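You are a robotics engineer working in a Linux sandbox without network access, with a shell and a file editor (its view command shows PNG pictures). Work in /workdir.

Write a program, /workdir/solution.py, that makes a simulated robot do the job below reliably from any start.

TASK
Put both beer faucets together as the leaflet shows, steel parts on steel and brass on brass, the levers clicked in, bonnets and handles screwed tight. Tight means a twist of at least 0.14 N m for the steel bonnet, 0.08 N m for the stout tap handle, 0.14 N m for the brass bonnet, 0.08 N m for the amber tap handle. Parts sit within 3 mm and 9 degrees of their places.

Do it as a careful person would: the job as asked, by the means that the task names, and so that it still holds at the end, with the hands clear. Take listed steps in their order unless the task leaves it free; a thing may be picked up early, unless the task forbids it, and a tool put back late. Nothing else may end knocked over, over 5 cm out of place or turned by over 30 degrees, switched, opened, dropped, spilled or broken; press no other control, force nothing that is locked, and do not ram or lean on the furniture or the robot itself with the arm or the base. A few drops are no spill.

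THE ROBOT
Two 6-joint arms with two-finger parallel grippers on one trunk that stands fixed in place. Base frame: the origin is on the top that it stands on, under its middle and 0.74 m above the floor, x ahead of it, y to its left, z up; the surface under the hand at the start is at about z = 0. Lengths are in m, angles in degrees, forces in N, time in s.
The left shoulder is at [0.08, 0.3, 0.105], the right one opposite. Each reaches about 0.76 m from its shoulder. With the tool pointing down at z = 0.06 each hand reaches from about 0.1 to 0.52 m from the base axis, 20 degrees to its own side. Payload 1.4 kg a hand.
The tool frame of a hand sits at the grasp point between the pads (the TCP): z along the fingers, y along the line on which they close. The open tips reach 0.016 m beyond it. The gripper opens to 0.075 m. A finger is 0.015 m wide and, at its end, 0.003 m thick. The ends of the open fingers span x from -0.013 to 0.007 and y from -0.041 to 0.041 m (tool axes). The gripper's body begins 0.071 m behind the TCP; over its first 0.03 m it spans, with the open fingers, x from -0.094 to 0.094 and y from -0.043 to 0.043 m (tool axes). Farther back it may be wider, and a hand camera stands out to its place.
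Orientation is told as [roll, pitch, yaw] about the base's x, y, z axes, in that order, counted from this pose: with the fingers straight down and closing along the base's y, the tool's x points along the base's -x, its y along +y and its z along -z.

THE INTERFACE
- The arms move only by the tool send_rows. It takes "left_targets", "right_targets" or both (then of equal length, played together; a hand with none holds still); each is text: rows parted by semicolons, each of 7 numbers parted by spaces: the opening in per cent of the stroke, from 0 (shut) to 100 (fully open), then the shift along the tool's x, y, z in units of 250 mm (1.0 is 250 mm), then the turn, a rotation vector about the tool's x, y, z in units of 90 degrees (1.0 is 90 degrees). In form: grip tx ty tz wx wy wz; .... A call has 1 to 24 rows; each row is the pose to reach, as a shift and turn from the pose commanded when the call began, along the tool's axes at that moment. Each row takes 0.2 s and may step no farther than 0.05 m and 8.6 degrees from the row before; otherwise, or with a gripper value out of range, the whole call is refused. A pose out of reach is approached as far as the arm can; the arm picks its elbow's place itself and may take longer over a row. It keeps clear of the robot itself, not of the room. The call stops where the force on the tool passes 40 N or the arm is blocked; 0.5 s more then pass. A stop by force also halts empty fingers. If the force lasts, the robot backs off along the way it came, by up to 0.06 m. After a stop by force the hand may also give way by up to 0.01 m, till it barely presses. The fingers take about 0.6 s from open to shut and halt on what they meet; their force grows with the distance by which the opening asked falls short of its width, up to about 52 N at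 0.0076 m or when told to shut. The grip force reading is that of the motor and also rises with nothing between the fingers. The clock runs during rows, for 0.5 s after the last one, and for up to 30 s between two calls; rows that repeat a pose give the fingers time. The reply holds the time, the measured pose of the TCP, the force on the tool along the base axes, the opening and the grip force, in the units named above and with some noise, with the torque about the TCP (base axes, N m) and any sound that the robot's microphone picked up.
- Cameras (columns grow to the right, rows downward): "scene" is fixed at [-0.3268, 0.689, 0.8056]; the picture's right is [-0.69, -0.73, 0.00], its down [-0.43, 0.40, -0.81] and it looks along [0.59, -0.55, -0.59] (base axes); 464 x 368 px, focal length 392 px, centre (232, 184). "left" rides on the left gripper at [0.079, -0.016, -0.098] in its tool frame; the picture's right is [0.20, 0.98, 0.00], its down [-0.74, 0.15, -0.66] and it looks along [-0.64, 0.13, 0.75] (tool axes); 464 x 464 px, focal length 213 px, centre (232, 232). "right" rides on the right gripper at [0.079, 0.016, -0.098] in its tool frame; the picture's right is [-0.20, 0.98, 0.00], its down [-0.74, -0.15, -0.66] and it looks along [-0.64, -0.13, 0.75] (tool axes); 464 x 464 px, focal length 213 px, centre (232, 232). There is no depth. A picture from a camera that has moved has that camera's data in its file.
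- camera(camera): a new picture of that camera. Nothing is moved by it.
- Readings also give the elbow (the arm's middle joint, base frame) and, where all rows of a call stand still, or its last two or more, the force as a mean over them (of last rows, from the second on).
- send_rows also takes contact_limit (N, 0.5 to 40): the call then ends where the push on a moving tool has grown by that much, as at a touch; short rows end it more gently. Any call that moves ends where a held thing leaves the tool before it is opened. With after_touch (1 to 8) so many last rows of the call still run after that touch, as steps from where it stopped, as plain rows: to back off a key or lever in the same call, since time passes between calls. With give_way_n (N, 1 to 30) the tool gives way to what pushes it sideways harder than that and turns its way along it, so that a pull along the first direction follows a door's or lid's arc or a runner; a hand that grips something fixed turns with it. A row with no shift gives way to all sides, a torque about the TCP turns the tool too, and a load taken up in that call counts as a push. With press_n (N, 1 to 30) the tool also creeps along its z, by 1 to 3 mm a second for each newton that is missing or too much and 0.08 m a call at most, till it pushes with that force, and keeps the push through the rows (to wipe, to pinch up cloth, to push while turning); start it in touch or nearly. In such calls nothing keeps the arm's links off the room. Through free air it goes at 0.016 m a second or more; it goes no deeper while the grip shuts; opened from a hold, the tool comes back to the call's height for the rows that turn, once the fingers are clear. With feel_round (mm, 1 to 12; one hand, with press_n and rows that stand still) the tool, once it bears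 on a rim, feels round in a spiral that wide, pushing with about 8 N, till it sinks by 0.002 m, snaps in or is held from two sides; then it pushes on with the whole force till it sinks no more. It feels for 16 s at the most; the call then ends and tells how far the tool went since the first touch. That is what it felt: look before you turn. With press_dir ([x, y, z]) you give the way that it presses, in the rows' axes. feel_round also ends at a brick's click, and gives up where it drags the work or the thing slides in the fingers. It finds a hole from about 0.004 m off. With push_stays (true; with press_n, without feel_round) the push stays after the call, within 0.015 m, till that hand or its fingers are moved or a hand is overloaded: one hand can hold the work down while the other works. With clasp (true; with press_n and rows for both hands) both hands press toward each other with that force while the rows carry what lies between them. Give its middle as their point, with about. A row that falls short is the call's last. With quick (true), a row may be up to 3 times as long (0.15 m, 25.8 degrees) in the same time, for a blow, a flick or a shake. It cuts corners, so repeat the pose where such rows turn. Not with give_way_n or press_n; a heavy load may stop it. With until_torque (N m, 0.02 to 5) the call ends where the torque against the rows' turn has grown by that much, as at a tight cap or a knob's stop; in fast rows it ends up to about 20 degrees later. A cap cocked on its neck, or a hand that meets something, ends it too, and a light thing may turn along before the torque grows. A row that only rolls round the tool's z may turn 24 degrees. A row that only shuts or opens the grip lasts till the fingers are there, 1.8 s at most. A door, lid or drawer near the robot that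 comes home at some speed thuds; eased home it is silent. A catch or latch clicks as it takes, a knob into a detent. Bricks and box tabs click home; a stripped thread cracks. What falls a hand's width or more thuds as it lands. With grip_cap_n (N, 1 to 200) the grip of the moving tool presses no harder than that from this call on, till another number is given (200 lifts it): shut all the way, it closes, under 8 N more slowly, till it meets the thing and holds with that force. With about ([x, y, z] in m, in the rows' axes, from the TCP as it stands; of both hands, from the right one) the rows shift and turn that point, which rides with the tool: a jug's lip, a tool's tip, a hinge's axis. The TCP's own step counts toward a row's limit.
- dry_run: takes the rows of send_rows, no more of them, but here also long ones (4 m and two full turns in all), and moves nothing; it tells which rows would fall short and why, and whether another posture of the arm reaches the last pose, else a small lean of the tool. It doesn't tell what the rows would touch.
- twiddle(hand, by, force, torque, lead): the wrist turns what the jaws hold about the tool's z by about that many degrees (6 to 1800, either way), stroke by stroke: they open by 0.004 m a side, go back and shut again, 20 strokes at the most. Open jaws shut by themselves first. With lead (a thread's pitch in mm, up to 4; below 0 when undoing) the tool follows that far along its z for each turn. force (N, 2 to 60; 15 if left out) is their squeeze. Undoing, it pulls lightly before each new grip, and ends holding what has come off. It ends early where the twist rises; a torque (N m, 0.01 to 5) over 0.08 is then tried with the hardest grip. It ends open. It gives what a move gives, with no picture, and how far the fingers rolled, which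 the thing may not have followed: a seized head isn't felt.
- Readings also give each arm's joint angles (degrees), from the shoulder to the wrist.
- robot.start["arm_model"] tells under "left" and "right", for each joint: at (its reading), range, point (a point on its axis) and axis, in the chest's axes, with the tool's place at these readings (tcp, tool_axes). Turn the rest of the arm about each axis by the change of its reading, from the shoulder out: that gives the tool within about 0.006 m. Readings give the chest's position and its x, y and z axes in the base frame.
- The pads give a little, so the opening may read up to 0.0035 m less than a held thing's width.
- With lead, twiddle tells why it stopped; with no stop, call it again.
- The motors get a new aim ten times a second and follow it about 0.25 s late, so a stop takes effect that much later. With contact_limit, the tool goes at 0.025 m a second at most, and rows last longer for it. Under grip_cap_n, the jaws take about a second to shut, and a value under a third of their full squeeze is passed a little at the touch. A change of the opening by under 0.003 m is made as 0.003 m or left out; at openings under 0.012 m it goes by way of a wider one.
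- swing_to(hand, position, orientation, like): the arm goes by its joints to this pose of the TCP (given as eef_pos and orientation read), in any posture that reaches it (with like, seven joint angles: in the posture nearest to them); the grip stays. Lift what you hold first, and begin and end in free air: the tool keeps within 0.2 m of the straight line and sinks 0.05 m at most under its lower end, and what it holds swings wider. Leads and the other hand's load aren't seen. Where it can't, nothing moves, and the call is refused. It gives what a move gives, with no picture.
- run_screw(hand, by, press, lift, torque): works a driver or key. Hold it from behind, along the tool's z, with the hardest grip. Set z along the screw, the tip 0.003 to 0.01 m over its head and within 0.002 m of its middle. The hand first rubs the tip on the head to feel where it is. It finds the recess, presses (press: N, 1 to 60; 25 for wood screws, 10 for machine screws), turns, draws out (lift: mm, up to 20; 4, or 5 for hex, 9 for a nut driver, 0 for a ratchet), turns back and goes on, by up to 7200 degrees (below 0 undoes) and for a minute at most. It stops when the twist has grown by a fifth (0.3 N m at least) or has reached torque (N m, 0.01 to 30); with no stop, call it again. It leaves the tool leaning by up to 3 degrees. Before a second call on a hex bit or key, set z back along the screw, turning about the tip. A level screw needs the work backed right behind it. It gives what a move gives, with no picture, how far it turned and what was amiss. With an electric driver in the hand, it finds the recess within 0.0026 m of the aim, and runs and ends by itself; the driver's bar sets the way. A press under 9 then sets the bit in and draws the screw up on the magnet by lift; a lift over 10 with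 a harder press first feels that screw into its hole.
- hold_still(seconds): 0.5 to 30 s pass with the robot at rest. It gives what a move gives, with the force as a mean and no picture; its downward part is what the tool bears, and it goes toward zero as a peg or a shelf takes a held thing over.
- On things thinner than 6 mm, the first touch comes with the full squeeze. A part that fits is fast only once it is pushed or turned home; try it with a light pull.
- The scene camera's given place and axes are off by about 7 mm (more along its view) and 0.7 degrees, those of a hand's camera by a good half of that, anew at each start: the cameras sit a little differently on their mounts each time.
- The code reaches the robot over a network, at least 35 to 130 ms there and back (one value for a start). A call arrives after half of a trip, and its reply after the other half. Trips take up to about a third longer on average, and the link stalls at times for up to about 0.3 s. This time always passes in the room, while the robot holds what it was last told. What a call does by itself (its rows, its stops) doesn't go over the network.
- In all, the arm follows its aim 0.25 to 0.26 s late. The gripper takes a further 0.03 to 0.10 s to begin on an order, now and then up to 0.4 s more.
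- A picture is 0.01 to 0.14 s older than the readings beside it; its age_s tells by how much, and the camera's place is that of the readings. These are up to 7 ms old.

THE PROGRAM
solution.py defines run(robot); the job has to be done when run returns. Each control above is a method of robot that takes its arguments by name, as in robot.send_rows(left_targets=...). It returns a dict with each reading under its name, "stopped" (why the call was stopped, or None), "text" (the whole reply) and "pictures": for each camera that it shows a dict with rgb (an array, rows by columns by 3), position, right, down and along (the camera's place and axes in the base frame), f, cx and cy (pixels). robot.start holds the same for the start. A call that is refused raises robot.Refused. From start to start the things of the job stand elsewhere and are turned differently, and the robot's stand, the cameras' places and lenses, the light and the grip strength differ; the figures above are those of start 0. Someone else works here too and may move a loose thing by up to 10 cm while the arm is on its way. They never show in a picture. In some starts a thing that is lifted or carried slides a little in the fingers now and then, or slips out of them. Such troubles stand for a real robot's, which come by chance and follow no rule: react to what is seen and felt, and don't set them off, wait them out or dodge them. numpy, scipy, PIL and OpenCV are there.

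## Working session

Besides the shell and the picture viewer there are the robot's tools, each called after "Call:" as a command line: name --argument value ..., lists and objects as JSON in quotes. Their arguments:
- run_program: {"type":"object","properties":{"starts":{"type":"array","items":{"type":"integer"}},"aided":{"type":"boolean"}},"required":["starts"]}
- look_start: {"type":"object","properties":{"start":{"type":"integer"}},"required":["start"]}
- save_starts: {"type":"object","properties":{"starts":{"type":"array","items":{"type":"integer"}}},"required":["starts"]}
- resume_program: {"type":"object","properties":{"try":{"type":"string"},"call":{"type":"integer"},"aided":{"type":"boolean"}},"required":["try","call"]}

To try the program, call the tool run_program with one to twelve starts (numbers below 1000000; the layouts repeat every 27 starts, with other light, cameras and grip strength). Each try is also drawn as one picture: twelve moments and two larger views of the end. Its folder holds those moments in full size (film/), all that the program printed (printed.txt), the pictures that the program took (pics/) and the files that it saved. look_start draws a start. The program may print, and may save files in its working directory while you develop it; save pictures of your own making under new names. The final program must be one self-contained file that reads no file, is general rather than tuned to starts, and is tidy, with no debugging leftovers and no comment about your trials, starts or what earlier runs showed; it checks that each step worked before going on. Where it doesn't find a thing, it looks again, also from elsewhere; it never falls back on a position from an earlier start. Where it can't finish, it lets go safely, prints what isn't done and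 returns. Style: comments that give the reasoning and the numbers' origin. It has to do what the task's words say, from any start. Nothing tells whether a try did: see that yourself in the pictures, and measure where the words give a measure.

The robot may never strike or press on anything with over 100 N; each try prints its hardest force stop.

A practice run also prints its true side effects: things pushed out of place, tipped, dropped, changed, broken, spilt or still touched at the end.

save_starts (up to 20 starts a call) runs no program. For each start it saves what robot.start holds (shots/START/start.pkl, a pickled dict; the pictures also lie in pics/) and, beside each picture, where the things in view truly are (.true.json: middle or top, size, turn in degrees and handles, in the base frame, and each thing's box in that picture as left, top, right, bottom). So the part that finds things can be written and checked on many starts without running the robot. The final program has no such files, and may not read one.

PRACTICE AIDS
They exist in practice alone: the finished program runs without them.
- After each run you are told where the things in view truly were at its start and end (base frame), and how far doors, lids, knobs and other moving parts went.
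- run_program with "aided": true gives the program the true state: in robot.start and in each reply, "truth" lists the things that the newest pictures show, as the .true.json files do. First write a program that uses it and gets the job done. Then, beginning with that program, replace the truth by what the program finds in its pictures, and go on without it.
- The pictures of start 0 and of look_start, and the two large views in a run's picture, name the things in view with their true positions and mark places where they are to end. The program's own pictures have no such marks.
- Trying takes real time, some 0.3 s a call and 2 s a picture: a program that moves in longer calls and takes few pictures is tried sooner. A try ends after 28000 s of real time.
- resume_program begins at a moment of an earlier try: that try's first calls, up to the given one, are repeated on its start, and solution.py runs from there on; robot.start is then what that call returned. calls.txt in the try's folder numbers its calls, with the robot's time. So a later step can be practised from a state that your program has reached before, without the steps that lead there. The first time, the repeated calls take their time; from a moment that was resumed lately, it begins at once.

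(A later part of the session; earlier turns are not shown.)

```bash
cd /workdir && sed -n 60,140p src/d_arm.py; cat src/e_calib.py
```

```text
        self.trail = np.zeros(6)
        self.motors = None
        self.read(robot.start)
        self.aim = self.motors.copy()
        self.adrift = False  # whether the robot's own aim may differ from that one
        self.opening = STROKE
        self.refused = np.zeros((0, 6))  # postures in which the robot would meet itself
        self.load = NO_LOAD  # balls that cover a held thing, in the tool frame
        self.heard = []

    def read(self, reply):
        told = Rotation.from_euler("xyz", reply[self.name + "_orientation"], degrees=True)
        motors = inverse(self.side, np.array(reply[self.name + "_eef_pos"], float),
                         told.as_matrix() @ FINGERS_DOWN)
        if not np.isfinite(motors).all():
            motors = np.delete(reply[self.name + "_joint angles"], 2) * DEG
        if self.motors is not None:
            self.trail = np.clip(self.trail - (motors - self.motors), -PLAY, PLAY)
        self.motors, self.reply = motors, reply
        self.width = reply[self.name + "_grip_width"]
        self.force = np.array(reply[self.name + "_wrist_force"], float)

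    def pose(self):
        return true_pose(self.side, self.motors, self.errors, self.trail)

    def motors_for(self, tcp, axes):
        """Motor angles that truly bring the tool to these poses; NaN where out of reach."""
        tilt = from_rotvec(np.r_[self.errors[FOOT_TILT], 0])
        foot = arm_foot(self.side) * [1, 1, 0]
        q = inverse(self.side, (tcp - foot - self.errors[FOOT_SHIFT]) @ tilt + foot, tilt.T @ axes)
        q = q - self.errors[ZEROS]
        return q - sag(self.side, q - sag(self.side, q)) * (1 + self.errors[GIVE])

    def rows(self, aims, opening):
        origin, origin_axes = forward(self.side, self.aim)
        tcps, axes = forward(self.side, aims)
        turns = to_rotvec(origin_axes.T @ axes)
        for k in range(1, len(turns)):
            if np.linalg.norm(turns[k] - turns[k - 1]) > np.pi:  # go on past half a turn
                turns[k] -= 2 * np.pi * unit(turns[k])
        rows = np.c_[np.full(len(aims), 100 * np.clip(opening / STROKE, 0, 1)),
                     (tcps - origin) @ origin_axes / 0.25, turns / (np.pi / 2)]
        return {self.name + "_targets": "; ".join(" ".join(f"{value:.6f}" for value in row)
                                                  for row in rows)}

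    def balks_at(self, path):
        """The first posture on this path that the robot would refuse to take, or None."""
        knots = np.r_[[self.aim], path]
        lengths = np.r_[0, np.cumsum(abs(np.diff(knots, axis=0)).max(1) + 1e-6)]
        count = int(np.clip(lengths[-1] / (6 * DEG), 1, 24 - len(path)))
        stops = np.union1d(np.linspace(0, lengths[-1], count + 1), lengths)[1:]
        aims = np.stack([np.interp(stops, lengths, joint) for joint in knots.T], 1)
        try:
            rows = self.rows(aims, self.opening)
            row = re.search(r"fall short: row (\d+)", self.robot.dry_run(**rows)["text"])
        except self.robot.Refused:
            return None  # too long to be tried at once; the move itself will tell
        return aims[int(row.group(1)) - 1] if row else None

    def spaced(self, path, pace):
        """Motor angles through this path, in rows no longer than `pace` times the limit."""
        knots = np.r_[[self.aim], np.atleast_2d(path)]
        tcps, axes = forward(self.side, np.linspace(knots[:-1], knots[1:], 21))
        turns = to_rotvec((axes[:-1].swapaxes(-1, -2) @ axes[1:]).reshape(-1, 3, 3))
        strides = np.maximum(np.linalg.norm(turns, axis=-1).reshape(20, -1) / ROW_TURN,
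                             np.linalg.norm(np.diff(tcps, axis=0), axis=-1) / ROW_SHIFT)
        return np.concatenate([np.linspace(start, end, int(20 * stride / pace) + 2)[1:]
                               for start, end, stride in zip(knots, knots[1:], strides.max(0))])

    def play(self, path, opening=None, pace=1.0, **options):
        """Moves the motors' aim through these angles. Gives the reason for a stop, or None."""
        aims = self.spaced(path, pace)
        if opening is not None:
            self.opening = opening
        for first in range(0, len(aims), 24):
            batch = aims[first:first + 24]
            try:
                reply = self.robot.send_rows(**self.rows(batch, self.opening), **options)
            except self.robot.Refused as refusal:
                raise Trouble(f"a move was refused ({refusal})") from refusal
            for aim in batch:


# ======================================================================================
# Self-calibration. The readings are off by degrees, the fits allow half a millimetre. So
# each hand camera measures its own mount on the fingers, and its arm's errors on the stand.
# ======================================================================================

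STAND_GUESS = np.array([0.27, 0.0, 0.0])  # x, y, yaw: midway between the arms
STAND_SPREAD = np.array([0.1, 0.1, 20 * DEG])


def stand_frame(stand):
    return np.array([stand[0], stand[1], 0.0]), turn(2, stand[2])


def nudged(pose, twist, pivot):
    """A pose turned about the pivot by twist[3:] and shifted by twist[:3]."""
    turned = from_rotvec(twist[3:])
    return pivot + turned @ (pose[0] - pivot) + twist[:3], turned @ pose[1]


def twist_between(a, b, pivot):
    turned = b[1] @ a[1].T
    return np.r_[b[0] - pivot - turned @ (a[0] - pivot), to_rotvec(turned)]


def fit_mount(side, views, start=None):
    """The camera's mount error, from the open fingers' outlines in these pictures."""
    edges = finger_edges(STROKE)
    views = [copy.copy(view) for view in views]
    for view in views:
        view.blocked = np.zeros_like(view.blocked)
    if start is None:
        steps = np.arange(-13, 13.1, 1.3) * MM
        shifts = np.stack(np.meshgrid(steps, steps, steps), -1).reshape(-1, 1, 3)
        merit = 0
        for view in views:
            normals = edges.in_picture(view, camera_mount(side))[1]
            pixels = view.pixels(edges.points - shifts, camera_mount(side))
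            grey = view.rgb.mean(-1)
            step = sample(grey, pixels + 2 * normals) - sample(grey, pixels - 2 * normals)
            merit = merit + np.clip(step, -25, 25).sum(1)
        start = np.r_[shifts[merit.argmax(), 0], 0, 0, 0]

    def model(x):
        return [(view, camera_mount(side, x), edges,
                 lambda y, view=view: view.pixels(edges.points, camera_mount(side, y)))
                for view in views]

    return fit_edges(model, ERROR_SPREAD[MOUNT], [3, 2, 1.5], start)


def find_labels(view):
    """The stand's pose that puts its two white labels on bright patches framed by dark."""
    inner = np.array([(x, y, 0) for x in (-7, 7) for y in (-24, -8, 8, 24)]) * MM
    outer = np.array([(x, y, 0) for x in (-19, 19) for y in (-24, -8, 8, 24)]
                     + [(0, -43, 0), (0, 43, 0)]) * MM
    xs, ys = np.arange(-0.1, 0.1, 3 * MM), np.arange(-0.13, 0.13, 4 * MM)
    places = np.stack(np.meshgrid(xs, ys, [0]), -1).reshape(-1, 1, 3) + STAND_GUESS * [1, 1, 0]
    grey = blurred(view.rgb.mean(-1), 1)
    best = (-np.inf, None)
    for yaw in np.arange(-24, 25, 3) * DEG:
        merit = np.inf
        for side in (-1, 1):
            bright, dark = (sample(grey, view.pixels(
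                places + (points + LABEL_MIDDLE * [1, side, 1]) @ turn(2, yaw).T))
                for points in (inner, outer))
            merit = np.minimum(merit, bright.mean(1) - dark.mean(1) - dark.std(1) - bright.std(1))
        best = max(best, (merit.max(), (*places[merit.argmax(), 0, :2], yaw)))
    return np.array(best[1])


class Calibration:
    PIVOT = np.array([0.0, 0.0, 0.1])

    def __init__(self, arms):
        self.arms = arms
        self.stand = STAND_GUESS.copy()
        self.sightings = []
        self.mounts = {}

    def in_stand(self, pose, stand):
        place, axes = stand_frame(stand)
        return (pose[0] - place) @ axes, axes.T @ pose[1]

    def joint_twists(self, view, errors):
        """How the camera moves in the stand's frame with each joint, as 6 columns."""
        poses = [self.in_stand(true_camera(view.side, view.motors + step, errors), self.stand)
                 for step in 1e-5 * np.eye(7, 6, -1)]
        return np.stack([twist_between(poses[0], pose, self.PIVOT) for pose in poses[1:]], 1) / 1e-5

    def sight(self, view, rough=False, reaches=(7, 5, 3, 2, 1.5)):
        """Fits the camera's pose to the stand's edges and keeps it if it fits well."""
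        guess = self.in_stand((view.place, view.axes), find_labels(view) if rough else self.stand)

        def model(x):
            pose = nudged(guess, x, self.PIVOT)
            edges = stand_edges(pose[0])
            return [(view, pose, edges,
                     lambda y: view.pixels(edges.points, nudged(guess, y, self.PIVOT)))]

        spread = [8 * MM] * 3 + [3 * DEG] * 3 if rough else [4 * MM] * 3 + [1 * DEG] * 3
        fit = fit_edges(model, spread, (14, 10, 10) + reaches if rough else reaches)
        good = fit.share > 0.6 and fit.count > 60
        if good:
            self.sightings.append((view, nudged(guess, fit.x, self.PIVOT), fit.information))
        return good

    def solve(self):
        """Finds the stand's pose and both arms' errors from all that was seen so far."""
        sides = (1, -1)
        weights = []
        for view, _, information in self.sightings:
            noise = self.joint_twists(view, self.arms[view.side].errors) * JOINT_NOISE
            variance = np.linalg.inv(information + np.eye(6)) + noise @ noise.T
            weights.append(np.linalg.cholesky(np.linalg.inv(variance)).T)
        spread = np.r_[STAND_SPREAD, ERROR_SPREAD, ERROR_SPREAD]
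        prior = np.r_[STAND_GUESS, np.zeros(2 * len(ERROR_SPREAD))]

        def misfits(scaled):
            x = prior + scaled * spread
            errors = dict(zip(sides, x[3:].reshape(2, -1)))
            out = [scaled]
            for side in sides:
                mine = [k for k, seen in enumerate(self.sightings) if seen[0].side == side]
                if side in self.mounts:
                    mount, weight = self.mounts[side]
                    out.append(weight @ (errors[side][MOUNT] - mount))
                if mine:
                    views = [self.sightings[k][0] for k in mine]
                    cameras = true_camera(side, np.array([view.motors for view in views]),
                                          errors[side], np.array([view.trail for view in views]))
                    for k, camera in zip(mine, zip(*cameras)):
                        out.append(weights[k] @ twist_between(
                            self.sightings[k][1], self.in_stand(camera, x[:3]), self.PIVOT))
            return np.concatenate(out)

        now = np.r_[self.stand, self.arms[1].errors, self.arms[-1].errors]
        # Plain squares get there in a few steps; the soft loss then discounts a bad sighting.
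        found = least_squares(misfits, (now - prior) / spread, max_nfev=6)
        found = least_squares(misfits, found.x, loss="soft_l1", f_scale=2, max_nfev=12)
        x = prior + found.x * spread
        self.stand = x[:3]
        for side, errors in zip(sides, x[3:].reshape(2, -1)):
            self.arms[side].errors = errors

    def forget(self, arm):
        self.sightings = [seen for seen in self.sightings if seen[0].side != arm.side]

    def review(self, arm, views):
        """Sights an arm's views anew with its finished model; tells whether that explains them."""
        self.forget(arm)
        for view in views:
            self.sight(arm.repose(view), reaches=(5, 3, 2, 1.5))
        self.solve()
        misses = []
        for view, pose, _ in self.sightings:
            if view.side == arm.side:
                camera = true_camera(arm.side, view.motors, arm.errors, view.trail)
                twist = twist_between(pose, self.in_stand(camera, self.stand), self.PIVOT)
                misses.append(np.linalg.norm(twist[:3]))
        log("review", arm.name, len(views), np.array(misses) / MM)
        # Gear play and the pictures' grain leave about 0.6 mm at the faucets.
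        return len(misses) > 6 and np.median(misses) < 1.8 * MM

    def measure_mount(self, arm, views):
        known = self.mounts.get(arm.side)
        fit = fit_mount(arm.side, views, known and known[0])
        if fit.share < 0.5:
            return False
        # All pictures show the same outline, so more of them don't beat the model's own error.
        variance = np.linalg.inv(fit.information + np.diag(ERROR_SPREAD[MOUNT]**-2))
        variance += np.diag([0.1 * MM] * 3 + [0] * 3)**2
        self.mounts[arm.side] = fit.x, np.linalg.cholesky(np.linalg.inv(variance)).T
        if known is None:
            arm.errors[MOUNT] = fit.x
        return True
```

```bash
cd /workdir && cat src/f_find.py
```

```text
# ======================================================================================
# Finding things. Colours are judged against the green mat in the same picture, which
# takes out each camera's exposure and colour cast.
# ======================================================================================

GREY_FROM_MAT = np.array([0.2, 0.12])  # log red/green and blue/green of anything colourless
PAINTS = ("grey", "white", "black", "brass", "red", "blue")


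def ramp(x, zero, one):
    return np.clip((x - zero) / (one - zero), 0, 1)


def paint(view, mat):
    """Gives the view a share of each paint for each pixel; returns the mat's log colour."""
    logs = np.log(blurred(view.rgb, 0.5) + 8)
    light, tint = logs[..., 1], logs[..., ::2] - logs[..., 1:2]
    pixels = np.stack(np.meshgrid(*[np.arange(4.0, side, 6) for side in light.shape[::-1]]), -1)
    on_table = level_distance(view.on_level(pixels, 0), STAND_GUESS) < 0.5
    colours = sample(np.dstack([light, tint]), pixels[on_table & view.shows(pixels)])
    if mat is None:
        colours = colours[(colours[:, 1] < -0.07) & (colours[:, 2] < -0.05)]
    else:
        colours = colours[np.linalg.norm(colours[:, 1:] - mat[1:], axis=1) < 0.07]
    if len(colours) > 150:
        mat = np.median(colours, 0)
    elif mat is None:
        raise Trouble("the mat isn't in view")
    light, tint = light - mat[0], tint - mat[1:]
    red, blue = tint[..., 0], tint[..., 1]
    # The ramps run from the mat's and grey's scatter to the lower quartile of each material.
    paints = {"brass": ramp(-blue, 0.08, 0.5), "blue": ramp(blue - red, 0.1, 0.65),
              "red": ramp(red, 0.35, 0.8) * ramp(blue, -0.4, -0.25)}
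    paints["grey"] = (ramp(tint @ GREY_FROM_MAT / (GREY_FROM_MAT @ GREY_FROM_MAT), 0.1, 0.9)
                      * ramp(sum(paints.values()), 0.5, 0))
    paints["white"] = paints["grey"] * ramp(light, -0.1, 0.2)
    paints["black"] = paints["grey"] * ramp(light, -0.05, -0.7)
    view.paints = np.dstack([255 * paints[name] for name in PAINTS]).astype(np.uint8)
    return mat


def repaint(view, bright, dark, marks):
    """Tells grey parts from the colourless fixtures that they lie on, given as solids.

    On a dark one a part is what isn't black. On a bright one it is what has fine shading,
    away from the fixture's own edges and marks.
    """
    def covered(solids, margin):
        return view.silhouette([solid.hull(margin) for solid in solids])

    grey, black = (view.paints[..., PAINTS.index(name)] for name in ("grey", "black"))
    light = np.log(view.rgb.mean(-1) + 25)
    shading = ramp(blurred(abs(blurred(light, 0.6) - blurred(light, 1.8)), 1), 0.018, 0.07)
    tops = [Solid(slab.middle + slab.half * UP, slab.half * [1, 1, 0], slab.axes)
            for slab in bright]
    plain = (cv2.erode(covered(tops, 0), disc(4))
             > cv2.dilate(covered(dark + marks, 0.5 * MM), disc(4)))
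    on_bright = cv2.dilate(covered(bright, 0.5 * MM), disc(1)) > 0
    on_dark = np.where(on_bright, cv2.erode(covered(dark, 0), disc(2)), covered(dark, 5 * MM)) > 0
    grey[:] = np.where(on_dark, grey - np.minimum(2.0 * black, grey),
                       np.where(on_bright, grey * cv2.erode(shading, disc(1)) * plain, grey))


class Part:
    """A thing to be fitted. `foot` and `axis` tell where it lies, as far as that is known."""

    def __init__(self, name, shape, paints, mirrors=False):
        self.name, self.shape, self.mirrors = name, shape, mirrors
        self.paints = [PAINTS.index(name) for name in paints]
        self.is_rod = shape.length > 0.03
        self.foot = self.axis = None
        self.tumbled = False  # of a ring: it may rest any way up
        self.inverted = False  # of a standing ring: what serves as its foot is really its top
        self.faucet = None  # once it is on one
        self.to_turn = 0.0  # what is thought to be left of its thread
        self.doubts = []  # places where a close look didn't bear it out

    def lying(self, foot, axis):
        """A copy of the part in another pose."""
        ghost = copy.copy(self)
        ghost.foot, ghost.axis = foot, axis
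        return ghost

    def stands(self):
        return self.axis[2] > 0.7

    def needs_tipping(self):
        return not self.is_rod and (self.inverted or not self.stands())

    def turns(self, axis):
        """The spread of a guess at the axis: a rod may slope, a ring stands or lies level."""
        return 5.5 * DEG if self.is_rod else 15 * DEG * UP * (axis[2] < 0.7)

    def underside(self):
        """A point under each corner of the part's profile."""
        heights, radii = self.shape.profile.T[..., None]
        return self.foot + heights * self.axis - radii * np.hypot(*self.axis[:2]) * UP

    def lowest(self):
        return self.underside()[:, 2].min()

    def middle(self):
        return self.foot + self.shape.length / 2 * self.axis

    def solids(self):
        ends = {LEVER: (0, 6.5, 21, 60.8), HANDLE: (0, 15, 45, 75, 104)}.get(self.shape)
        ends = np.array(ends) * MM if ends else (0, self.shape.length)
        return [Solid.rod(self.foot + low * self.axis, self.foot + high * self.axis,
                          self.shape.radius_at(np.linspace(low, high, 9)).max())
                for low, high in zip(ends, ends[1:])]

    def share(self, paints):
        return np.minimum(paints[..., self.paints].sum(-1, dtype=np.float32) / 255, 1)

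    def outline(self, view, foot, axes):
        eye = (view.place - foot) @ axes
        spacing = 1.5 * np.linalg.norm(eye) / view.f
        edges = (self.shape.horizon(eye, axes[2], spacing) if self.mirrors
                 else self.shape.edges(eye, spacing))
        # In a picture of its own paint a part is bright; in full colour any step will do.
        return Edges(edges.points, edges.tangents, edges.outward, 0 if view.rgb.ndim == 3 else -1)

    def fit(self, views, foot, axis, shifts, turns, reaches, frame=np.eye(3), by_paint=True,
            slack=()):
        """Refines a pose. Gives it with the contrast (0 to 1) along its outline in each view.

        `shifts` and `turns` are the pose's spreads along and about the axes of `frame`;
        `slack` is the spread of each camera's own place.
        """
        if by_paint:
            views = [view.showing(100 * self.share(view.paints)) for view in views]
        pivot = self.shape.length / 2 * UP
        middle, start = foot + pivot[2] * axis, axes_about(axis)

        def pose(x):
            axes = from_rotvec(frame @ x[3:6]) @ start
            return middle + frame @ x[:3] - axes @ pivot, axes

        def placed(edges, x, k):
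            place, axes = pose(x)
            if len(slack):
                place = place + views[k].axes[:, :2] @ x[7 + 2 * k:9 + 2 * k]
            # Blur swells or shrinks an outline all round; x[6] takes that up.
            return Edges(edges.points + x[6] * edges.outward, edges.tangents, edges.outward,
                         edges.polarity).moved(place, axes)

        def model(x):
            return [(view, None, placed(edges, x, k),
                     lambda y, k=k, edges=edges: views[k].pixels(placed(edges, y, k).points))
                    for k, view in enumerate(views) for edges in [self.outline(view, *pose(x))]]

        spread = np.r_[np.ones(3) * shifts, np.ones(3) * turns + 1e-5, 0.15 * MM,
                       np.repeat(slack, 2)]
        x = fit_edges(model, spread, reaches).x
        contrasts = [contrast_along(view, *edges.in_picture(view))
                     for view, _, edges, _ in model(x)]
        return pose(x)[0], pose(x)[1][:, 2], np.array(contrasts)

    def seek(self, views, foot, axis, frame):
        """Like fit, against any background, for a part that may have slid or pivoted in the jaws.

        It is sought within 9 mm and 18 degrees in the x-z plane of `frame`.
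        """
        middle, best = foot + self.shape.length / 2 * axis, (-np.inf, foot, axis)
        slides = np.stack(np.meshgrid(np.arange(-9, 9.1, 1.2), 0, np.arange(-9, 9.1, 1.2)), -1)
        slides = slides.reshape(-1, 3) * MM @ frame.T
        for angle in np.arange(-18, 18.1, 1.5) * DEG:
            turned = from_rotvec(angle * frame[:, 1]) @ axis
            place, axes = middle - self.shape.length / 2 * turned, axes_about(turned)
            # Of outlines that show alike, the one nearer to the old pose is the likelier.
            scores = -0.1 * abs(angle) - 3 * np.linalg.norm(slides, axis=1)
            for view in views:
                edges = self.outline(view, place, axes).moved(place, axes)[::2]
                scores += np.nan_to_num(contrast_along(
                    view, view.pixels(edges.points + slides[:, None]), edges.in_picture(view)[1]))
            best = max(best, (scores.max(), place + slides[scores.argmax()], turned),
                       key=lambda pose: pose[0])
        return self.fit(views, *best[1:], 2 * MM, 2 * DEG, (3, 2, 1.5, 1.5), by_paint=False)


def contrast_along(view, pixels, normals):
    """The mean step (0 to 1) across outlines; NaN where too little of one is in view."""
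    seen = view.shows(pixels)
    step = sample(view.rgb, pixels - 1.2 * normals) - sample(view.rgb, pixels + 1.8 * normals)
    step = np.tanh(np.linalg.norm(step, axis=-1) / 50) if view.rgb.ndim == 3 else step / 100
    return (step * seen).sum(-1) / np.where(seen.mean(-1) > 0.3, seen.sum(-1), np.nan)


def make_parts():
    """The twelve parts, the larger of each colour first."""
    return [Part("amber handle", HANDLE, ("red", "brass")),
            Part("stout handle", HANDLE, ("black",)),
            Part("brass bonnet", BONNET, ("brass",)),
            Part("brass lever", LEVER, ("brass",)),
            Part("brass collar", COLLAR, ("brass",)),
            Part("first cup", CUP, ("blue",)),
            Part("second cup", CUP, ("blue",)),
            Part("steel bonnet", BONNET, ("grey",), mirrors=True),
            Part("steel lever", LEVER, ("grey",), mirrors=True),
            Part("first seat", SEAT, ("grey",)),
            Part("second seat", SEAT, ("grey",)),
            Part("steel collar", COLLAR, ("grey",), mirrors=True)]


class Map:
    """Paints on level planes, averaged over views. What lies in a plane adds up sharply."""

    CELL = 1.3 * MM
    CORNER, SIZE = np.array([-0.07, -0.54]), (831, 531)  # rows run along x, columns along y

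    def __init__(self, views):
        self.views, self.levels = views, {}
        rows, columns = np.indices(self.SIZE[::-1])
        self.points = np.dstack([self.CORNER + self.CELL * np.dstack([rows, columns]), 0 * rows])

    def level(self, z):
        """The mean paints (0 to 255) in this plane, and how well each cell was seen."""
        if z not in self.levels:
            total = np.zeros(self.SIZE[::-1] + (len(PAINTS) + 1,), np.float32)
            for view in self.views:
                pixels = np.indices(view.blocked.shape)[::-1].transpose(1, 2, 0)
                steep = np.maximum(-view.rays(pixels)[..., 2], 0)
                # Steep rays smear tall things least; near ones show most detail.
                weight = steep**7 * (0.25 / view.place[2])**3 * view.shows(pixels)
                layers = np.dstack([view.paints * weight[..., None], weight]).astype(np.float32)
                to_plane = np.c_[[0, self.CELL, 0], [self.CELL, 0, 0],
                                 np.r_[self.CORNER, z] - view.place]
                camera = np.c_[view.f * np.eye(3, 2), np.r_[view.centre, 1]] @ view.axes.T
                for first in (0, 4):
                    total[..., first:first + 4] += cv2.warpPerspective(
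                        layers[..., first:first + 4], camera @ to_plane, self.SIZE,
                        flags=cv2.INTER_LINEAR | cv2.WARP_INVERSE_MAP)
            self.levels[z] = total[..., :-1] / np.maximum(total[..., -1:], 0.01), total[..., -1]
        return self.levels[z]

    def cells(self, points):
        return (points[:, 1::-1] - self.CORNER[::-1]) / self.CELL

    def footprint(self, solids, margin):
        mask = np.zeros(self.SIZE[::-1], np.uint8)
        for solid in solids:
            cells = self.cells(solid.hull(margin))
            cv2.fillConvexPoly(mask, cv2.convexHull((4 * cells).astype(np.int32)), 1, shift=2)
        return mask > 0

    def match(self, image, depth, reach, yaws, count):
        """The best places and yaws for a footprint in an image of shares.

        depth(x, y) tells how far a point lies within the footprint. A match is filled inside
        and empty in a band around; cells that are NaN count as undecided.
        """
        undecided = np.isnan(image).astype(np.float32)
        image = np.nan_to_num(image, nan=0.35).astype(np.float32)
        side = int(reach / self.CELL) + 5
        x, y = self.CELL * (np.indices((2 * side + 1,) * 2) - side)
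        best, best_yaw = np.full(image.shape, -1.0), np.zeros(image.shape)
        for yaw in yaws:
            inside = depth(x * np.cos(yaw) + y * np.sin(yaw), y * np.cos(yaw) - x * np.sin(yaw))
            core, band = inside > 0, (inside < -2 * MM) & (inside > -6 * MM)
            score = cv2.filter2D(image, -1, core / core.sum() - 0.7 * band / band.sum())
            score[cv2.filter2D(undecided, -1, core / core.sum()) > 0.7] = 0
            best_yaw[score > best] = yaw
            best = np.maximum(best, score)
        found = []
        for _ in range(count):
            cell = np.unravel_index(best.argmax(), best.shape)
            found.append((best[cell], self.points[cell], best_yaw[cell]))
            best[level_distance(self.points, self.points[cell]) < max(reach, 12 * MM)] = -1
        return found

    def best_views(self, point, count):
        """Near views of the point, from directions as different as may be."""
        views = [view for view in self.views if view.shows(view.pixels(point), 10)
                 and (point - view.place) @ view.axes[:, 2] > 0]
        ways = np.array([view.place - point for view in views]).reshape(-1, 3)
        merit, chosen = np.sqrt(abs(unit(ways)[:, 2])) / np.linalg.norm(ways, axis=1), []
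        for _ in range(min(count, len(views))):
            chosen.append(merit.argmax())
            unlike = np.linalg.norm(unit(ways) - unit(ways[chosen[-1]]), axis=1)
            merit *= np.minimum(unlike, 0.5)**0.3
        return [views[k] for k in chosen]


def rectangle(half):
    return lambda x, y: np.minimum(half[0] - abs(x), half[1] - abs(y))


def find_robot(map_):
    """The place and axes of the robot's fixed parts, from the dark plates under its arms.

    The calibrated frame hangs on the joints, and lies up to a centimetre off those plates.
    """
    paints, seen = map_.level(2 * MM)
    black = np.where(seen < 0.01, np.nan, paints[..., PAINTS.index("black")] / 255)
    plates = []
    for expected in ARM_PLATE * [[1, 1, 1], [1, -1, 1]]:
        near = (abs(map_.points - expected) < ARM_PLATE_HALF + 25 * MM).all(-1)
        (score, middle, _), = map_.match(np.where(near, black, 0), rectangle(ARM_PLATE_HALF), 0.11,
                                         np.arange(-3, 4) * DEG, 1)
        plates.append(middle if score > 0.2 else expected)
    axes = turn(2, azimuth(plates[0] - plates[1]) - np.pi / 2)
    return np.mean(plates, 0) - ARM_PLATE[0] * axes[:, 0], axes


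BOARD_HALF = np.array([60, 35, 5]) * MM


def find_boards(map_, known):
    """Solids for each drying board: its slab, its socket and its peg."""
    paints, _ = map_.level(10 * MM)
    white = paints[..., PAINTS.index("white")] / 255
    white[map_.footprint(known, 0)] = 0
    boards = []
    for score, middle, yaw in map_.match(white, rectangle(BOARD_HALF), 0.07,
                                         np.arange(0, 180, 2) * DEG, 2):
        if score > 0.45:
            # The socket's shaded bore tells that end from the peg's.
            ends = [middle + 30 * MM * heading(yaw + flip) for flip in (0, np.pi)]
            socket, peg = sorted(ends, key=lambda end: white[
                level_distance(map_.points, end) < 13 * MM].mean())
            boards.append([Solid(middle + BOARD_HALF * UP, BOARD_HALF, turn(2, yaw)),
                           Solid.rod(socket, socket + 27 * MM * UP, 14 * MM),
                           Solid.rod(peg, peg + 27 * MM * UP, 6 * MM)])
    return boards


def find_cards(map_):
    """The footprints of the leaflet and the card, which stand at the table's far side."""
    paints, seen = map_.level(2 * MM)
    taken = ((paints[..., [0, 3, 4, 5]].sum(-1) > 150) & (seen > 0.01)).astype(np.uint8)
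    taken = cv2.morphologyEx(taken, cv2.MORPH_CLOSE, np.ones((3, 3)))
    taken = cv2.morphologyEx(taken, cv2.MORPH_OPEN, disc(13))
    count, labels = cv2.connectedComponents(taken)
    cards = []
    for label in range(1, count):
        points = map_.points[labels == label]
        if points[:, 0].max() < 0.58:  # a board or the stand: cards run on past the map's edge
            continue
        hull = points[cv2.convexHull(points[:, :2].astype(np.float32), returnPoints=False)[:, 0]]
        sides = np.roll(hull, -1, 0) - hull
        # Going round the hull anticlockwise, its front runs toward -y.
        front = (-sides[:, 1] - abs(sides[:, 0])).argmax()
        axes = turn(2, azimuth(sides[front]) + np.pi / 2)
        local = (points - hull[front]) @ axes
        across = local[local[:, 0] < 0.04, 1]
        low, high = across.min() - 0.01, across.max() + 0.01
        low, high = (low, high + 0.3) if hull[front, 1] > 0 else (low - 0.3, high)
        cards.append(Solid.box((0, low, 0), (0.3, high, 2 * MM)).moved(hull[front], axes))
    return cards


def card_solid(footprint):
    """The room that a card takes: 0.3 m high, and leaning back by more than 15 degrees."""
    depth, width, _ = footprint.half
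    return Solid.box((0, -width, 0), (0.3, width, 0.31)).moved(
        footprint.middle - depth * footprint.axes[:, 0], footprint.axes @ turn(1, 15 * DEG))


def find_part(map_, part, known, alike, support):
    """The best pose for this part outside the known solids, led by its contrast.

    The solids in `alike` have its paint themselves; support(point) is the height of the ground.
    """
    shape, guesses = part.shape, []
    alike = map_.footprint(alike, 1.5 * MM)
    heights = {HANDLE: (13, 22), LEVER: (9, 17)}.get(shape, shape.length / MM + np.array([0, 12]))
    for z in np.round(heights) * MM:
        paints, seen = map_.level(z)
        image = part.share(paints)
        image[(seen < 0.01) | alike | map_.footprint(known, 1.5 * MM)] = np.nan
        if part.is_rod:
            def depth(x, y):
                return np.minimum(shape.radius_at(x + shape.length / 2) - abs(y) - 0.8 * MM,
                                  shape.length / 2 - abs(x))
            found = map_.match(image, depth, shape.length / 2, np.arange(0, 360, 6) * DEG, 3)
            guesses += [(score, middle + (z - 2 * MM) * UP - shape.length / 2 * axis, axis)
                        for score, middle, yaw in found for axis in (heading(yaw), -heading(yaw))]
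        else:
            def depth(x, y):
                off = np.hypot(x, y)
                return np.where(off < 5 * MM, -1 * MM, shape.radius - off)
            found = map_.match(image, depth, shape.radius, [0], 5)
            guesses += [(score, *pose) for score, middle, _ in found
                        if abs(support(middle) + shape.length - z) < 6 * MM
                        for pose in ring_poses(shape, middle + support(middle) * UP, part.tumbled)]
    best = (0.0, None, None)
    enough = max([0.12] + [0.4 * guess[0] for guess in guesses if not part.doubts])
    for score, foot, axis in guesses:
        views = map_.best_views(foot + shape.length / 2 * axis, 6)
        if score > enough and views:
            shifts = 4 * MM if part.is_rod else [2 * MM, 2 * MM, 0.5 * MM]
            foot, axis, contrasts = part.fit(views, foot, axis, shifts, part.turns(axis),
                                             (4, 3, 3, 2, 1.5))
            spine = foot + np.linspace(0, shape.length, 9)[:, None] * axis
            if all(solid.distance(spine[4]) > 0 for solid in known):
                # An outline that a fixture of the same paint could lend it counts half; so
                # does one sunk in the table, or one that a close look didn't bear out before.
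                lent = sample(alike, map_.cells(spine)).mean()
                flaws = (lent**2 + (part.lying(foot, axis).lowest() < -3.5 * MM)
                         + sum(level_distance(spine[4], place) < 15 * MM for place in part.doubts))
                best = max(best, (np.median(np.nan_to_num(contrasts)) / 2**flaws, foot, axis),
                           key=lambda pose: pose[0])
    return best


def shows_seat(view, faucet):
    """Whether the crisp edge of a seat's bore shows on the smooth floor of a neck."""
    around = heading(np.arange(0, 360, 15) * DEG)
    radii = (4.4 + np.array([-0.7, 0.7, -1.9]))[:, None, None] * MM  # the bore's, 7.3 mm up
    offsets = np.stack(np.meshgrid(*[np.arange(-3, 3.1, 0.3) * MM] * 2, 0), -1).reshape(-1, 1, 1, 3)
    middle = faucet.at(FITTINGS[SEAT].home + 7.3 * MM)
    inside, outside, deeper = sample(np.log(view.rgb + 10.0), view.pixels(
        middle + offsets + radii * around)).swapaxes(0, 1)
    # A smooth floor darkens toward the wall too, but about as much farther in.
    steps = np.median(np.linalg.norm(outside - inside, axis=-1)
                      - 2 * np.linalg.norm(inside - deeper, axis=-1), 1)
    log("seat", steps.max())
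    return steps.max() > 0.14  # a seat gives 0.2 to 1, a bare floor about 0.08


def shows_thread(views, bonnet):
    """Whether a standing bonnet has its wide bore up, and not the plate with its small hole."""
    around, edges = heading(np.arange(0, 360, 10) * DEG), []
    for low, high in ((4, 8), (9, 13.6)):  # the hole's radius is 5.8 mm, the bore's about 12
        radii = np.arange(low, high, 0.5)[:, None, None] * MM
        points = bonnet.foot + BONNET.length * UP + radii * around
        logs = np.hstack([np.log(sample(view.rgb, view.pixels(points)) + 25) for view in views])
        edges.append(np.median(np.linalg.norm(logs[3:] - logs[:-3], axis=-1).max(0)))
    log("thread", edges)
    return edges[1] > 1.5 * edges[0]  # plates give a ratio under 0.8, bores one of 3 and more


def shows_cup(view, faucet):
    """Whether blue shows round the lever, where the top of a cup belongs."""
    around = heading(np.arange(0, 360, 15) * DEG)
    points = faucet.at(FITTINGS[CUP].home + CUP.length) + 6.5 * MM * around
    blue = sample(view.paints[..., PAINTS.index("blue")], view.pixels(points)).mean() / 255
    log("cup", blue)
    return blue > 0.15
```

```bash
cd /workdir && cat src/g_scene.py src/c_shapes.py
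```

```text
# ======================================================================================
# The scene: looking at the table, and keeping track of what lies where
# ======================================================================================

BALL = unit(np.array([way for way in np.ndindex(3, 3, 3) if way != (1, 1, 1)]) - 1.0)
# Everything within the arms' working reach, up to the cards.
TABLE_SPOTS = np.stack(np.meshgrid(np.arange(-0.01, 0.535, 0.015), np.arange(-0.465, 0.47, 0.015),
                                   [0.005]), -1).reshape(-1, 3)
TABLE_EDGE = Solid.box((-0.2, -0.7, 0), (-0.035, 0.7, 0.03))
FOUND = 0.27  # contrast along an outline: parts show 0.35 to 0.9, chance fits stay under 0.2


class Scene:
    def __init__(self, robot):
        self.robot = robot
        self.arms = {side: Arm(robot, side) for side in (1, -1)}
        self.room = Room(self.arms)
        self.calibration = Calibration(self.arms)
        self.parts = make_parts()
        self.mats = {1: None, -1: None}
        self.cards, self.boards = [], []
        # Until they are seen, the stand and the cards get all the room that they might take.
        self.room.solids["stand"] = [Solid.box((0.13, -0.21, 0), (0.42, 0.21, 0.135))]
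        self.room.solids["cards"] = [Solid.box((0.45, -0.7, 0), (0.8, 0.7, 0.3))]

    def put(self, part, foot, axis=UP):
        """Records where a part is; a foot of None says that this isn't known."""
        part.foot, part.axis = foot, axis
        self.room.solids[part.name] = [] if foot is None else part.solids()

    def loose_parts(self):
        return [part for part in self.parts if part.faucet is None and part.foot is not None]

    def snapshot(self, arm):
        view = arm.look()
        view.postures = {side: (other.motors.copy(), other.width)
                         for side, other in self.arms.items()}
        return view

    def prepare(self, view):
        """Masks what hides the table in a view, and sorts its colours."""
        self.arms[view.side].repose(view)
        fixed = self.room.solids["robot"] + self.room.solids["stand"]
        bodies = [hull for solid in fixed for hull in [solid.hull(1.5 * MM)]
                  if hull[:, 2].max() > LITTER]
        bodies += [card_solid(card).hull(3 * MM) for card in self.cards]
        for side, (motors, width) in view.postures.items():
            places, radii = self.room.balls(self.arms[side], motors, width, NO_LOAD)
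            keep = np.arange(len(radii)) < 8 if side == view.side else radii > 3 * MM
            bodies += list(places[keep, None] + 1.1 * radii[keep, None, None] * BALL)
        view.blocked |= view.silhouette(bodies)
        self.mats[view.side] = paint(view, self.mats[view.side])
        plate, tray, *rest = self.room.solids["stand"]
        repaint(view, [plate] + self.boards[::3], [tray] + self.robot_feet(),
                rest + self.boards[1::3] + self.boards[2::3])
        return view

    def look(self, arm):
        return self.prepare(self.snapshot(arm))

    def calibrate(self):
        """Measures the errors of both arms and the stand's pose. Gives the views taken for that."""
        calibration, views = self.calibration, []
        for arm in self.arms.values():
            if arm.side not in calibration.mounts:
                # The hands start low and near the cards; up and back is free.
                clear = np.array([0.33, 0.3 * arm.side, 0.15])
                arm.play(arm.motors_for(clear, tool_axes(0, 10 * DEG)))
                calibration.measure_mount(arm, [arm.posed(self.robot.start["pictures"][arm.name])])
        for arm in self.arms.values():
            own = self.view_stand(arm)
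            self.room.park(arm)
            if not calibration.review(arm, own):
                calibration.forget(arm)
                calibration.mounts.pop(arm.side, None)
                arm.errors[:] = 0
                raise Trouble(f"the {arm.name} camera can't make out the faucet stand")
            views += own
        self.place_stand()
        return [self.prepare(view) for view in views]

    def place_stand(self):
        self.room.solids["stand"] = [solid.moved(*stand_frame(self.calibration.stand))
                                     for solid in stand_solids()]

    def view_stand(self, arm):
        """Has a hand camera view the stand from a dozen unlike postures, learning from each."""
        room, calibration, views, good = self.room, self.calibration, [], 0
        for _ in range(24):
            if good == 0:
                postures, eyes = room.viewpoints(arm, np.array([0.3, 0, 0.1]), (0.28, 0.33),
                                                 (25 * DEG, 55 * DEG), margin=0.03)
                merit = -abs(postures - arm.motors).max(1) - 5 * (eyes[:, 2] < 0.28)
            else:
                middle = stand_frame(calibration.stand)[0] + 0.07 * UP
                postures, eyes = room.viewpoints(arm, middle, (0.17, 0.30), (10 * DEG, 60 * DEG))
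                merit = -0.25 * abs(postures - arm.motors).max(1)
            if views:
                # The first steps are small, so that the model so far still finds the edges.
                used = np.array([view.motors for view in views])
                novelty = np.linalg.norm(postures[:, None] - used, axis=-1).min(1)
                merit += np.minimum(novelty, 0.5 if good < 3 else np.inf) * (1 if good else 3)
            if not room.visit(arm, postures, merit):
                continue
            views.append(self.snapshot(arm))
            reaches = (10, 7, 5, 3, 2, 1.5) if good < 6 else (5, 3, 2, 1.5)
            if calibration.sight(views[-1], good == 0, reaches):
                good += 1
                if good in (3, 12):
                    calibration.measure_mount(arm, views)
                calibration.solve()
                self.place_stand()
            if good == 12:
                break
        return views

    def survey(self, spots, views=()):
        """Adds views till each spot was seen from two sides, as far as the arms can manage."""
        room, views = self.room, list(views)
        others = [name for name in room.solids if name not in ("robot", "stand")]
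        spots = spots[room.distance(spots, others) > 12 * MM]
        tries = np.zeros(len(spots))

        def ways_from(view):
            way = view.place - spots
            distance = np.linalg.norm(way, axis=1)
            good = (view.shows(view.pixels(spots), 8) & (distance < 0.36)
                    & (way[:, 2] > 0.55 * distance) & (way @ view.axes[:, 2] < -0.02))
            return np.where(good[:, None], unit(way), np.nan)

        ways = [np.full(spots.shape, np.nan)] + [ways_from(view) for view in views]
        for arm in self.arms.values():
            for _ in range(25):
                count = np.isfinite(ways).all(-1).sum(0)
                mean = np.nansum(ways, 0) / np.maximum(count, 1)[:, None]
                spread = np.sqrt(np.nansum((ways - mean)**2, (0, 2)))
                need = 0.5 * (count == 0) + 0.5 * ramp(spread, 0.35, 0)
                need *= (need > 0.15) & (tries < 2) & (spots[:, 1] * arm.side > -0.03)
                if not need.any():
                    break
                needy = np.flatnonzero(need)
                nearness = np.exp(-(level_distance(spots[needy, None], spots[needy]) / 0.09)**2)
                k = needy[(nearness @ need[needy]).argmax()]
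                tries[level_distance(spots, spots[k]) < 0.025] += 1
                room.park(self.arms[-arm.side])
                if self.view_from_afar(arm, spots[k], [way[k] for way in ways], others):
                    views.append(self.look(arm))
                    ways.append(ways_from(views[-1]))
        return views

    def view_from_afar(self, arm, spot, earlier_ways, ignore):
        postures, eyes = self.room.viewpoints(arm, spot, (0.2, 0.3), (0, 45 * DEG), 8000)
        clear = self.room.in_sight(arm, postures, eyes, spot, ignore)
        postures, ways = postures[clear], unit(eyes[clear] - spot)
        novelty = np.linalg.norm(ways[:, None] - np.nan_to_num(earlier_ways, nan=9), axis=-1).min(1)
        return self.room.visit(arm, postures, np.minimum(novelty, 0.6) - 0.3 * np.arccos(ways[:, 2])
                               - 0.1 * abs(postures - arm.motors).max(1))

    def take_stock(self, views):
        """Finds the cards, the boards and all parts that aren't on a faucet."""
        map_ = Map(views)
        place, axes = find_robot(map_)
        log("robot", place / MM, azimuth(axes[:, 0]) / DEG)
        self.room.solids["robot"] = [solid.moved(place, axes) for solid in robot_solids()]
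        self.cards = self.cards or find_cards(map_)
        if self.cards:
            self.room.solids["cards"] = [card_solid(card) for card in self.cards]
        known = self.room.solids["stand"] + self.robot_feet() + self.cards
        self.boards = sum(find_boards(map_, known), [])
        self.room.solids["boards"] = self.boards
        for part in self.loose_parts():
            self.put(part, None)
        self.find_missing(Map([self.prepare(view) for view in views]))

    def robot_feet(self):
        return [solid for solid in self.room.solids["robot"] if solid.hull()[:, 2].min() < 0.01]

    def support(self, point):
        """The height of the mat, or of the low fixture that lies at this point."""
        column = point * [1, 1, 0] + np.arange(0, LITTER, 0.5 * MM)[:, None] * UP
        inside = self.room.distance(column, [part.name for part in self.parts]) < 0.1 * MM
        return column[inside, 2].max(initial=0)

    def air_under(self, part):
        """The least gap between a part's underside and the mat or fixture below it."""
        return min(point[2] - self.support(point) for point in part.underside())

    def find_missing(self, map_):
        dark = self.robot_feet() + self.room.solids["stand"]
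        for part in self.parts:
            if part.foot is None and part.faucet is None:
                known = self.cards + [TABLE_EDGE] + [solid for other in self.loose_parts()
                                                     for solid in other.solids()]
                alike = dark if PAINTS.index("black") in part.paints else []
                contrast, foot, axis = find_part(map_, part, known, alike, self.support)
                log("find", part.name, f"{contrast:.2f}", None if foot is None else foot / MM, axis)
                if contrast > FOUND:
                    self.put(part, foot, axis)

    def look_round(self, middle):
        """Finds anew what lies round a place, after a part wasn't there or one was in the way."""
        # A part may have been moved by 0.1 m, and reaches up to 0.05 m from its middle.
        map_ = Map(self.survey(TABLE_SPOTS[level_distance(TABLE_SPOTS, middle) < 0.15]))
        for part in self.loose_parts():
            views = map_.best_views(part.middle(), 4)
            near = level_distance(part.middle(), middle) < 0.11
            if near and views and not self.refit(part, views[::-1]):
                self.put(part, None)
        self.find_missing(map_)

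    def close_views(self, arm, part):
        """Two near pictures of a part from directions well apart."""
        middle, views = part.middle(), []
        nearest = 0.09 + part.is_rod * part.shape.length / 3
        for extra in (0.05, 0.05, 0.15, 0.15):
            postures, eyes = self.room.viewpoints(arm, middle, (nearest, nearest + extra),
                                                  (15 * DEG, 50 * DEG), 20000, 12 * MM)
            clear = self.room.in_sight(arm, postures, eyes, middle + 4 * MM * UP, [part.name])
            postures, eyes = postures[clear], eyes[clear]
            ways = eyes - middle
            merit = -np.linalg.norm(ways, axis=1) - 0.02 * abs(postures - arm.motors).max(1)
            for view in views:
                merit += 0.1 * np.linalg.norm(unit(ways) - unit(view.place - middle), axis=1)
            if self.room.visit(arm, postures, merit):
                views.append(self.look(arm))
            if len(views) == 2:
                break
        return views

    def refit(self, part, views, reaches=(12, 8, 5, 3, 2, 1.5), ground=None, any_way=False):
        """Refines a part's pose; tells whether the last view, and most others, still show it.

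        `ground` is the height at which the table was felt. With `any_way`, a rod may lie the
        other way round, and a ring that has tumbled may stand or lie.
        """
        # From views close together the height is unsure, but a part rests on something. A rod
        # that seems sunk into a fixture may just as well lie beside it.
        drop, sink = self.air_under(part), 1.2 * MM
        if ground is not None:
            drop, sink = part.lowest() - ground, (0.4 if part.is_rod else 0.1) * MM
        elif part.is_rod:
            drop = max(drop, min(part.lowest(), 0))
        guesses = [(part.foot - drop * UP, part.axis)]
        if part.is_rod and ground is None and drop > 3 * MM:
            guesses.append((part.foot, part.axis))
        if part.is_rod and any_way:
            guesses += [(foot + part.shape.length * axis, -axis) for foot, axis in guesses]
        elif part.tumbled and any_way:
            spot = part.middle() * [1, 1, 0] + (part.lowest() - drop) * UP
            guesses = ring_poses(part.shape, spot, True, azimuth(part.axis))
        # The arm's model errs by about 1.5 mm between postures; the hand works near the last one.
        slack = np.r_[[1.5 * MM] * (len(views) - 1), 0.4 * MM]
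        shifts = [5 * MM, 5 * MM, sink]
        fits = [part.fit(views, foot, axis, shifts, part.turns(axis), reaches, slack=slack)
                for foot, axis in guesses]
        # The patch that a steel ring shows on its side nearly passes for a standing ring's top.
        foot, axis, contrasts = max(fits, key=lambda fit: (
            np.nansum(fit[2] + 0.15 * (part.mirrors and fit[1][2] < 0.7))
            - 15 * max(self.air_under(part.lying(*fit[:2])), 0)))
        seen = contrasts[np.isfinite(contrasts)]
        log("refit", part.name, (foot - part.foot) / MM, contrasts)
        if not len(seen) or np.median(seen) < FOUND or seen[-1] < 0.6 * FOUND:
            return False
        self.put(part, foot, axis)
        return True


# ======================================================================================
# The parts are all turned on a lathe. A shape is its profile: (height, radius) corners in
# mm from the end that goes down, measured from close pictures.
# ======================================================================================

class Shape:
    def __init__(self, profile):
        self.profile = np.array(profile, float) * MM
        self.length, self.radius = self.profile.max(0)

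    def radius_at(self, height):
        return np.interp(height, *self.profile.T)

    def covers(self, points, margin=0.0):
        """Whether points in the shape's frame lie inside it."""
        return ((np.hypot(points[..., 0], points[..., 1]) < self.radius_at(points[..., 2]) + margin)
                & (points[..., 2] > -margin) & (points[..., 2] < self.length + margin))

    def edges(self, eye, spacing):
        """The outline as seen from a point in the shape's frame."""
        off_axis, toward = np.hypot(eye[0], eye[1]) + 1e-9, azimuth(eye)
        heights, radii = self.profile.T
        slopes = np.diff(radii) / np.diff(heights)
        # Each band between two corners faces the eye within this angle to either side.
        facing = np.arccos(np.clip((radii[1:] + slopes * (eye[2] - heights[1:])) / off_axis, -1, 1))
        facing = np.r_[np.pi * (eye[2] < 0), facing, np.pi * (eye[2] > self.length)]
        parts = []
        for k, (height, radius) in enumerate(self.profile):
            if k in (0, len(slopes)) or slopes[k] < slopes[k - 1]:
                low, high = sorted(facing[k:k + 2])
                count = round((high - low) * radius / spacing)
                angles = low + (high - low) * (np.arange(count) + 0.5) / max(count, 1)
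                out = heading(toward + np.r_[angles, -angles])
                parts.append(Edges(radius * out + height * UP, np.cross(UP, out), out))
            if k < len(slopes) and 0 < facing[k + 1] < np.pi:
                for out in heading(toward + np.array([-1, 1]) * facing[k + 1]):
                    a, b = radii[k:k + 2, None] * out + heights[k:k + 2, None] * UP
                    if np.linalg.norm(b - a) > spacing / 2:
                        parts.append(Edges.line(a, b, out, 0, spacing))
        edges = Edges.join(parts)
        # Where the profile narrows again, the part hides some of its own outline.
        way = unit(eye - edges.points)[:, None] * np.arange(2, 30, 2)[:, None] * MM
        return edges[~self.covers(edges.points[:, None] + way, -0.2 * MM).any(1)]

    def horizon(self, eye, up, spacing):
        """The outline that a mirroring part shows: its lower sides only mirror the mat."""
        if self.length < 0.03:
            # A ring that stands shows its top; one that lies, its upper side between two arcs.
            count = round(2 * np.pi * self.radius / spacing)
            out = heading(azimuth(up) + np.linspace(-np.pi, np.pi, count)[1:])
            low, high = (self.radius - 0.4 * MM) * out + np.multiply.outer(
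                [[0.4 * MM], [self.length - 0.4 * MM]], UP)
            along = np.cross(UP, out)
            if up[2] > 0.9:
                return Edges(high, along, out)
            facing = out @ unit(eye)
            lit = np.flatnonzero((facing > 0) & (2 * facing * (out @ up) > unit(eye) @ up))
            parts = [Edges(low, along, -UP)[lit], Edges(high, along, UP)[lit]]
            if self is not BONNET and len(lit):  # knurls blur the sides of the band
                parts += [Edges.line(low[k], high[k], way * along[k], 0, spacing)
                          for k, way in ((lit[0], -1), (lit[-1], 1))]
            return Edges.join(parts)
        heights = np.linspace(0, self.length, round(self.length / spacing) + 2)
        radii = self.radius_at(heights)
        around = heading(azimuth(up) + np.linspace(-np.pi, np.pi, 49))
        points = radii[:, None, None] * around + heights[:, None, None] * UP
        normals = unit(around - np.gradient(radii, heights)[:, None, None] * UP)
        to_eye = unit(eye - points)
        facing = (normals * to_eye).sum(-1)
        rise = 2 * facing * (normals @ up) - to_eye @ up  # of the mirrored ray
        rows, columns = np.nonzero((rise[:, 1:] * rise[:, :-1] < 0) & (facing[:, 1:] > 0.15))
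        share = rise[rows, columns] / (rise[rows, columns] - rise[rows, columns + 1])
        step = points[rows, columns + 1] - points[rows, columns]
        meridian = np.cross(normals[rows, columns], unit(step))
        parts = [Edges(points[rows, columns] + share[:, None] * step, meridian,
                       unit(step) * np.sign(rise[rows, columns])[:, None])]
        for end, out in ((0, -UP), (-1, UP)):
            lit = (rise[end] > 0.3) & (facing[end] > 0.15) & (np.arange(49) % 3 == 0)
            parts.append(Edges(points[end, lit], np.cross(UP, around[lit]), out))
        return Edges.join(parts)


def ring(height, radius, chamfer):
    return Shape([(0, radius - chamfer), (chamfer, radius), (height - chamfer, radius),
                  (height, radius - chamfer)])


def ball(middle, radius, first, last):
    return [(middle - radius * np.cos(angle), radius * np.sin(angle))
            for angle in np.linspace(first, last, 8) * DEG]


# Seat, cup and collar are alike at both ends; a bonnet has a plate on top.
SEAT, CUP, COLLAR = ring(9.0, 8.3, 0.8), ring(11.0, 8.3, 0.8), ring(14.0, 8.5, 0.8)
BONNET = ring(17.0, 15.5, 1.2)
LEVER = Shape([(0, 2.85), (6.8, 3.4), *ball(13.8, 7.75, 38, 132), (20.1, 4.6), (47.5, 4.6),
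               (48, 4.35), (60.2, 4.35), (60.8, 3.7)])
HANDLE = Shape([(0, 7.8), (15, 7.8), (15.5, 8.75), (55, 11.65), (75, 13.05), (88, 13.85),
                (94, 13.95), (98, 12.9), (101.5, 10.3), (104, 5.5)])


def lying_pose(shape, spot, yaw):
    """Foot and axis of a part that lies on the mat with its top toward `yaw`."""
    # A lever rests on its ball and its top end, a handle on its ferrule and its belly.
    rests = {LEVER: (-4.2 * DEG, 8.8 * MM), HANDLE: (3 * DEG, 9 * MM)}
    slope, height = rests.get(shape, (0, shape.radius))
    axis = heading(yaw) * np.cos(slope) + UP * np.sin(slope)
    return spot * [1, 1, 0] + height * UP - shape.length / 2 * heading(yaw), axis


def ring_poses(shape, spot, tumbled, yaw=0.0):
    """Foot and axis of a ring that stands on this spot; of one that may have tumbled, lying too."""
    lying = [lying_pose(shape, spot, yaw + off) for off in np.arange(-60, 91, 30) * DEG if tumbled]
    return [(spot, UP)] + [(foot + spot[2] * UP, axis) for foot, axis in lying]
```

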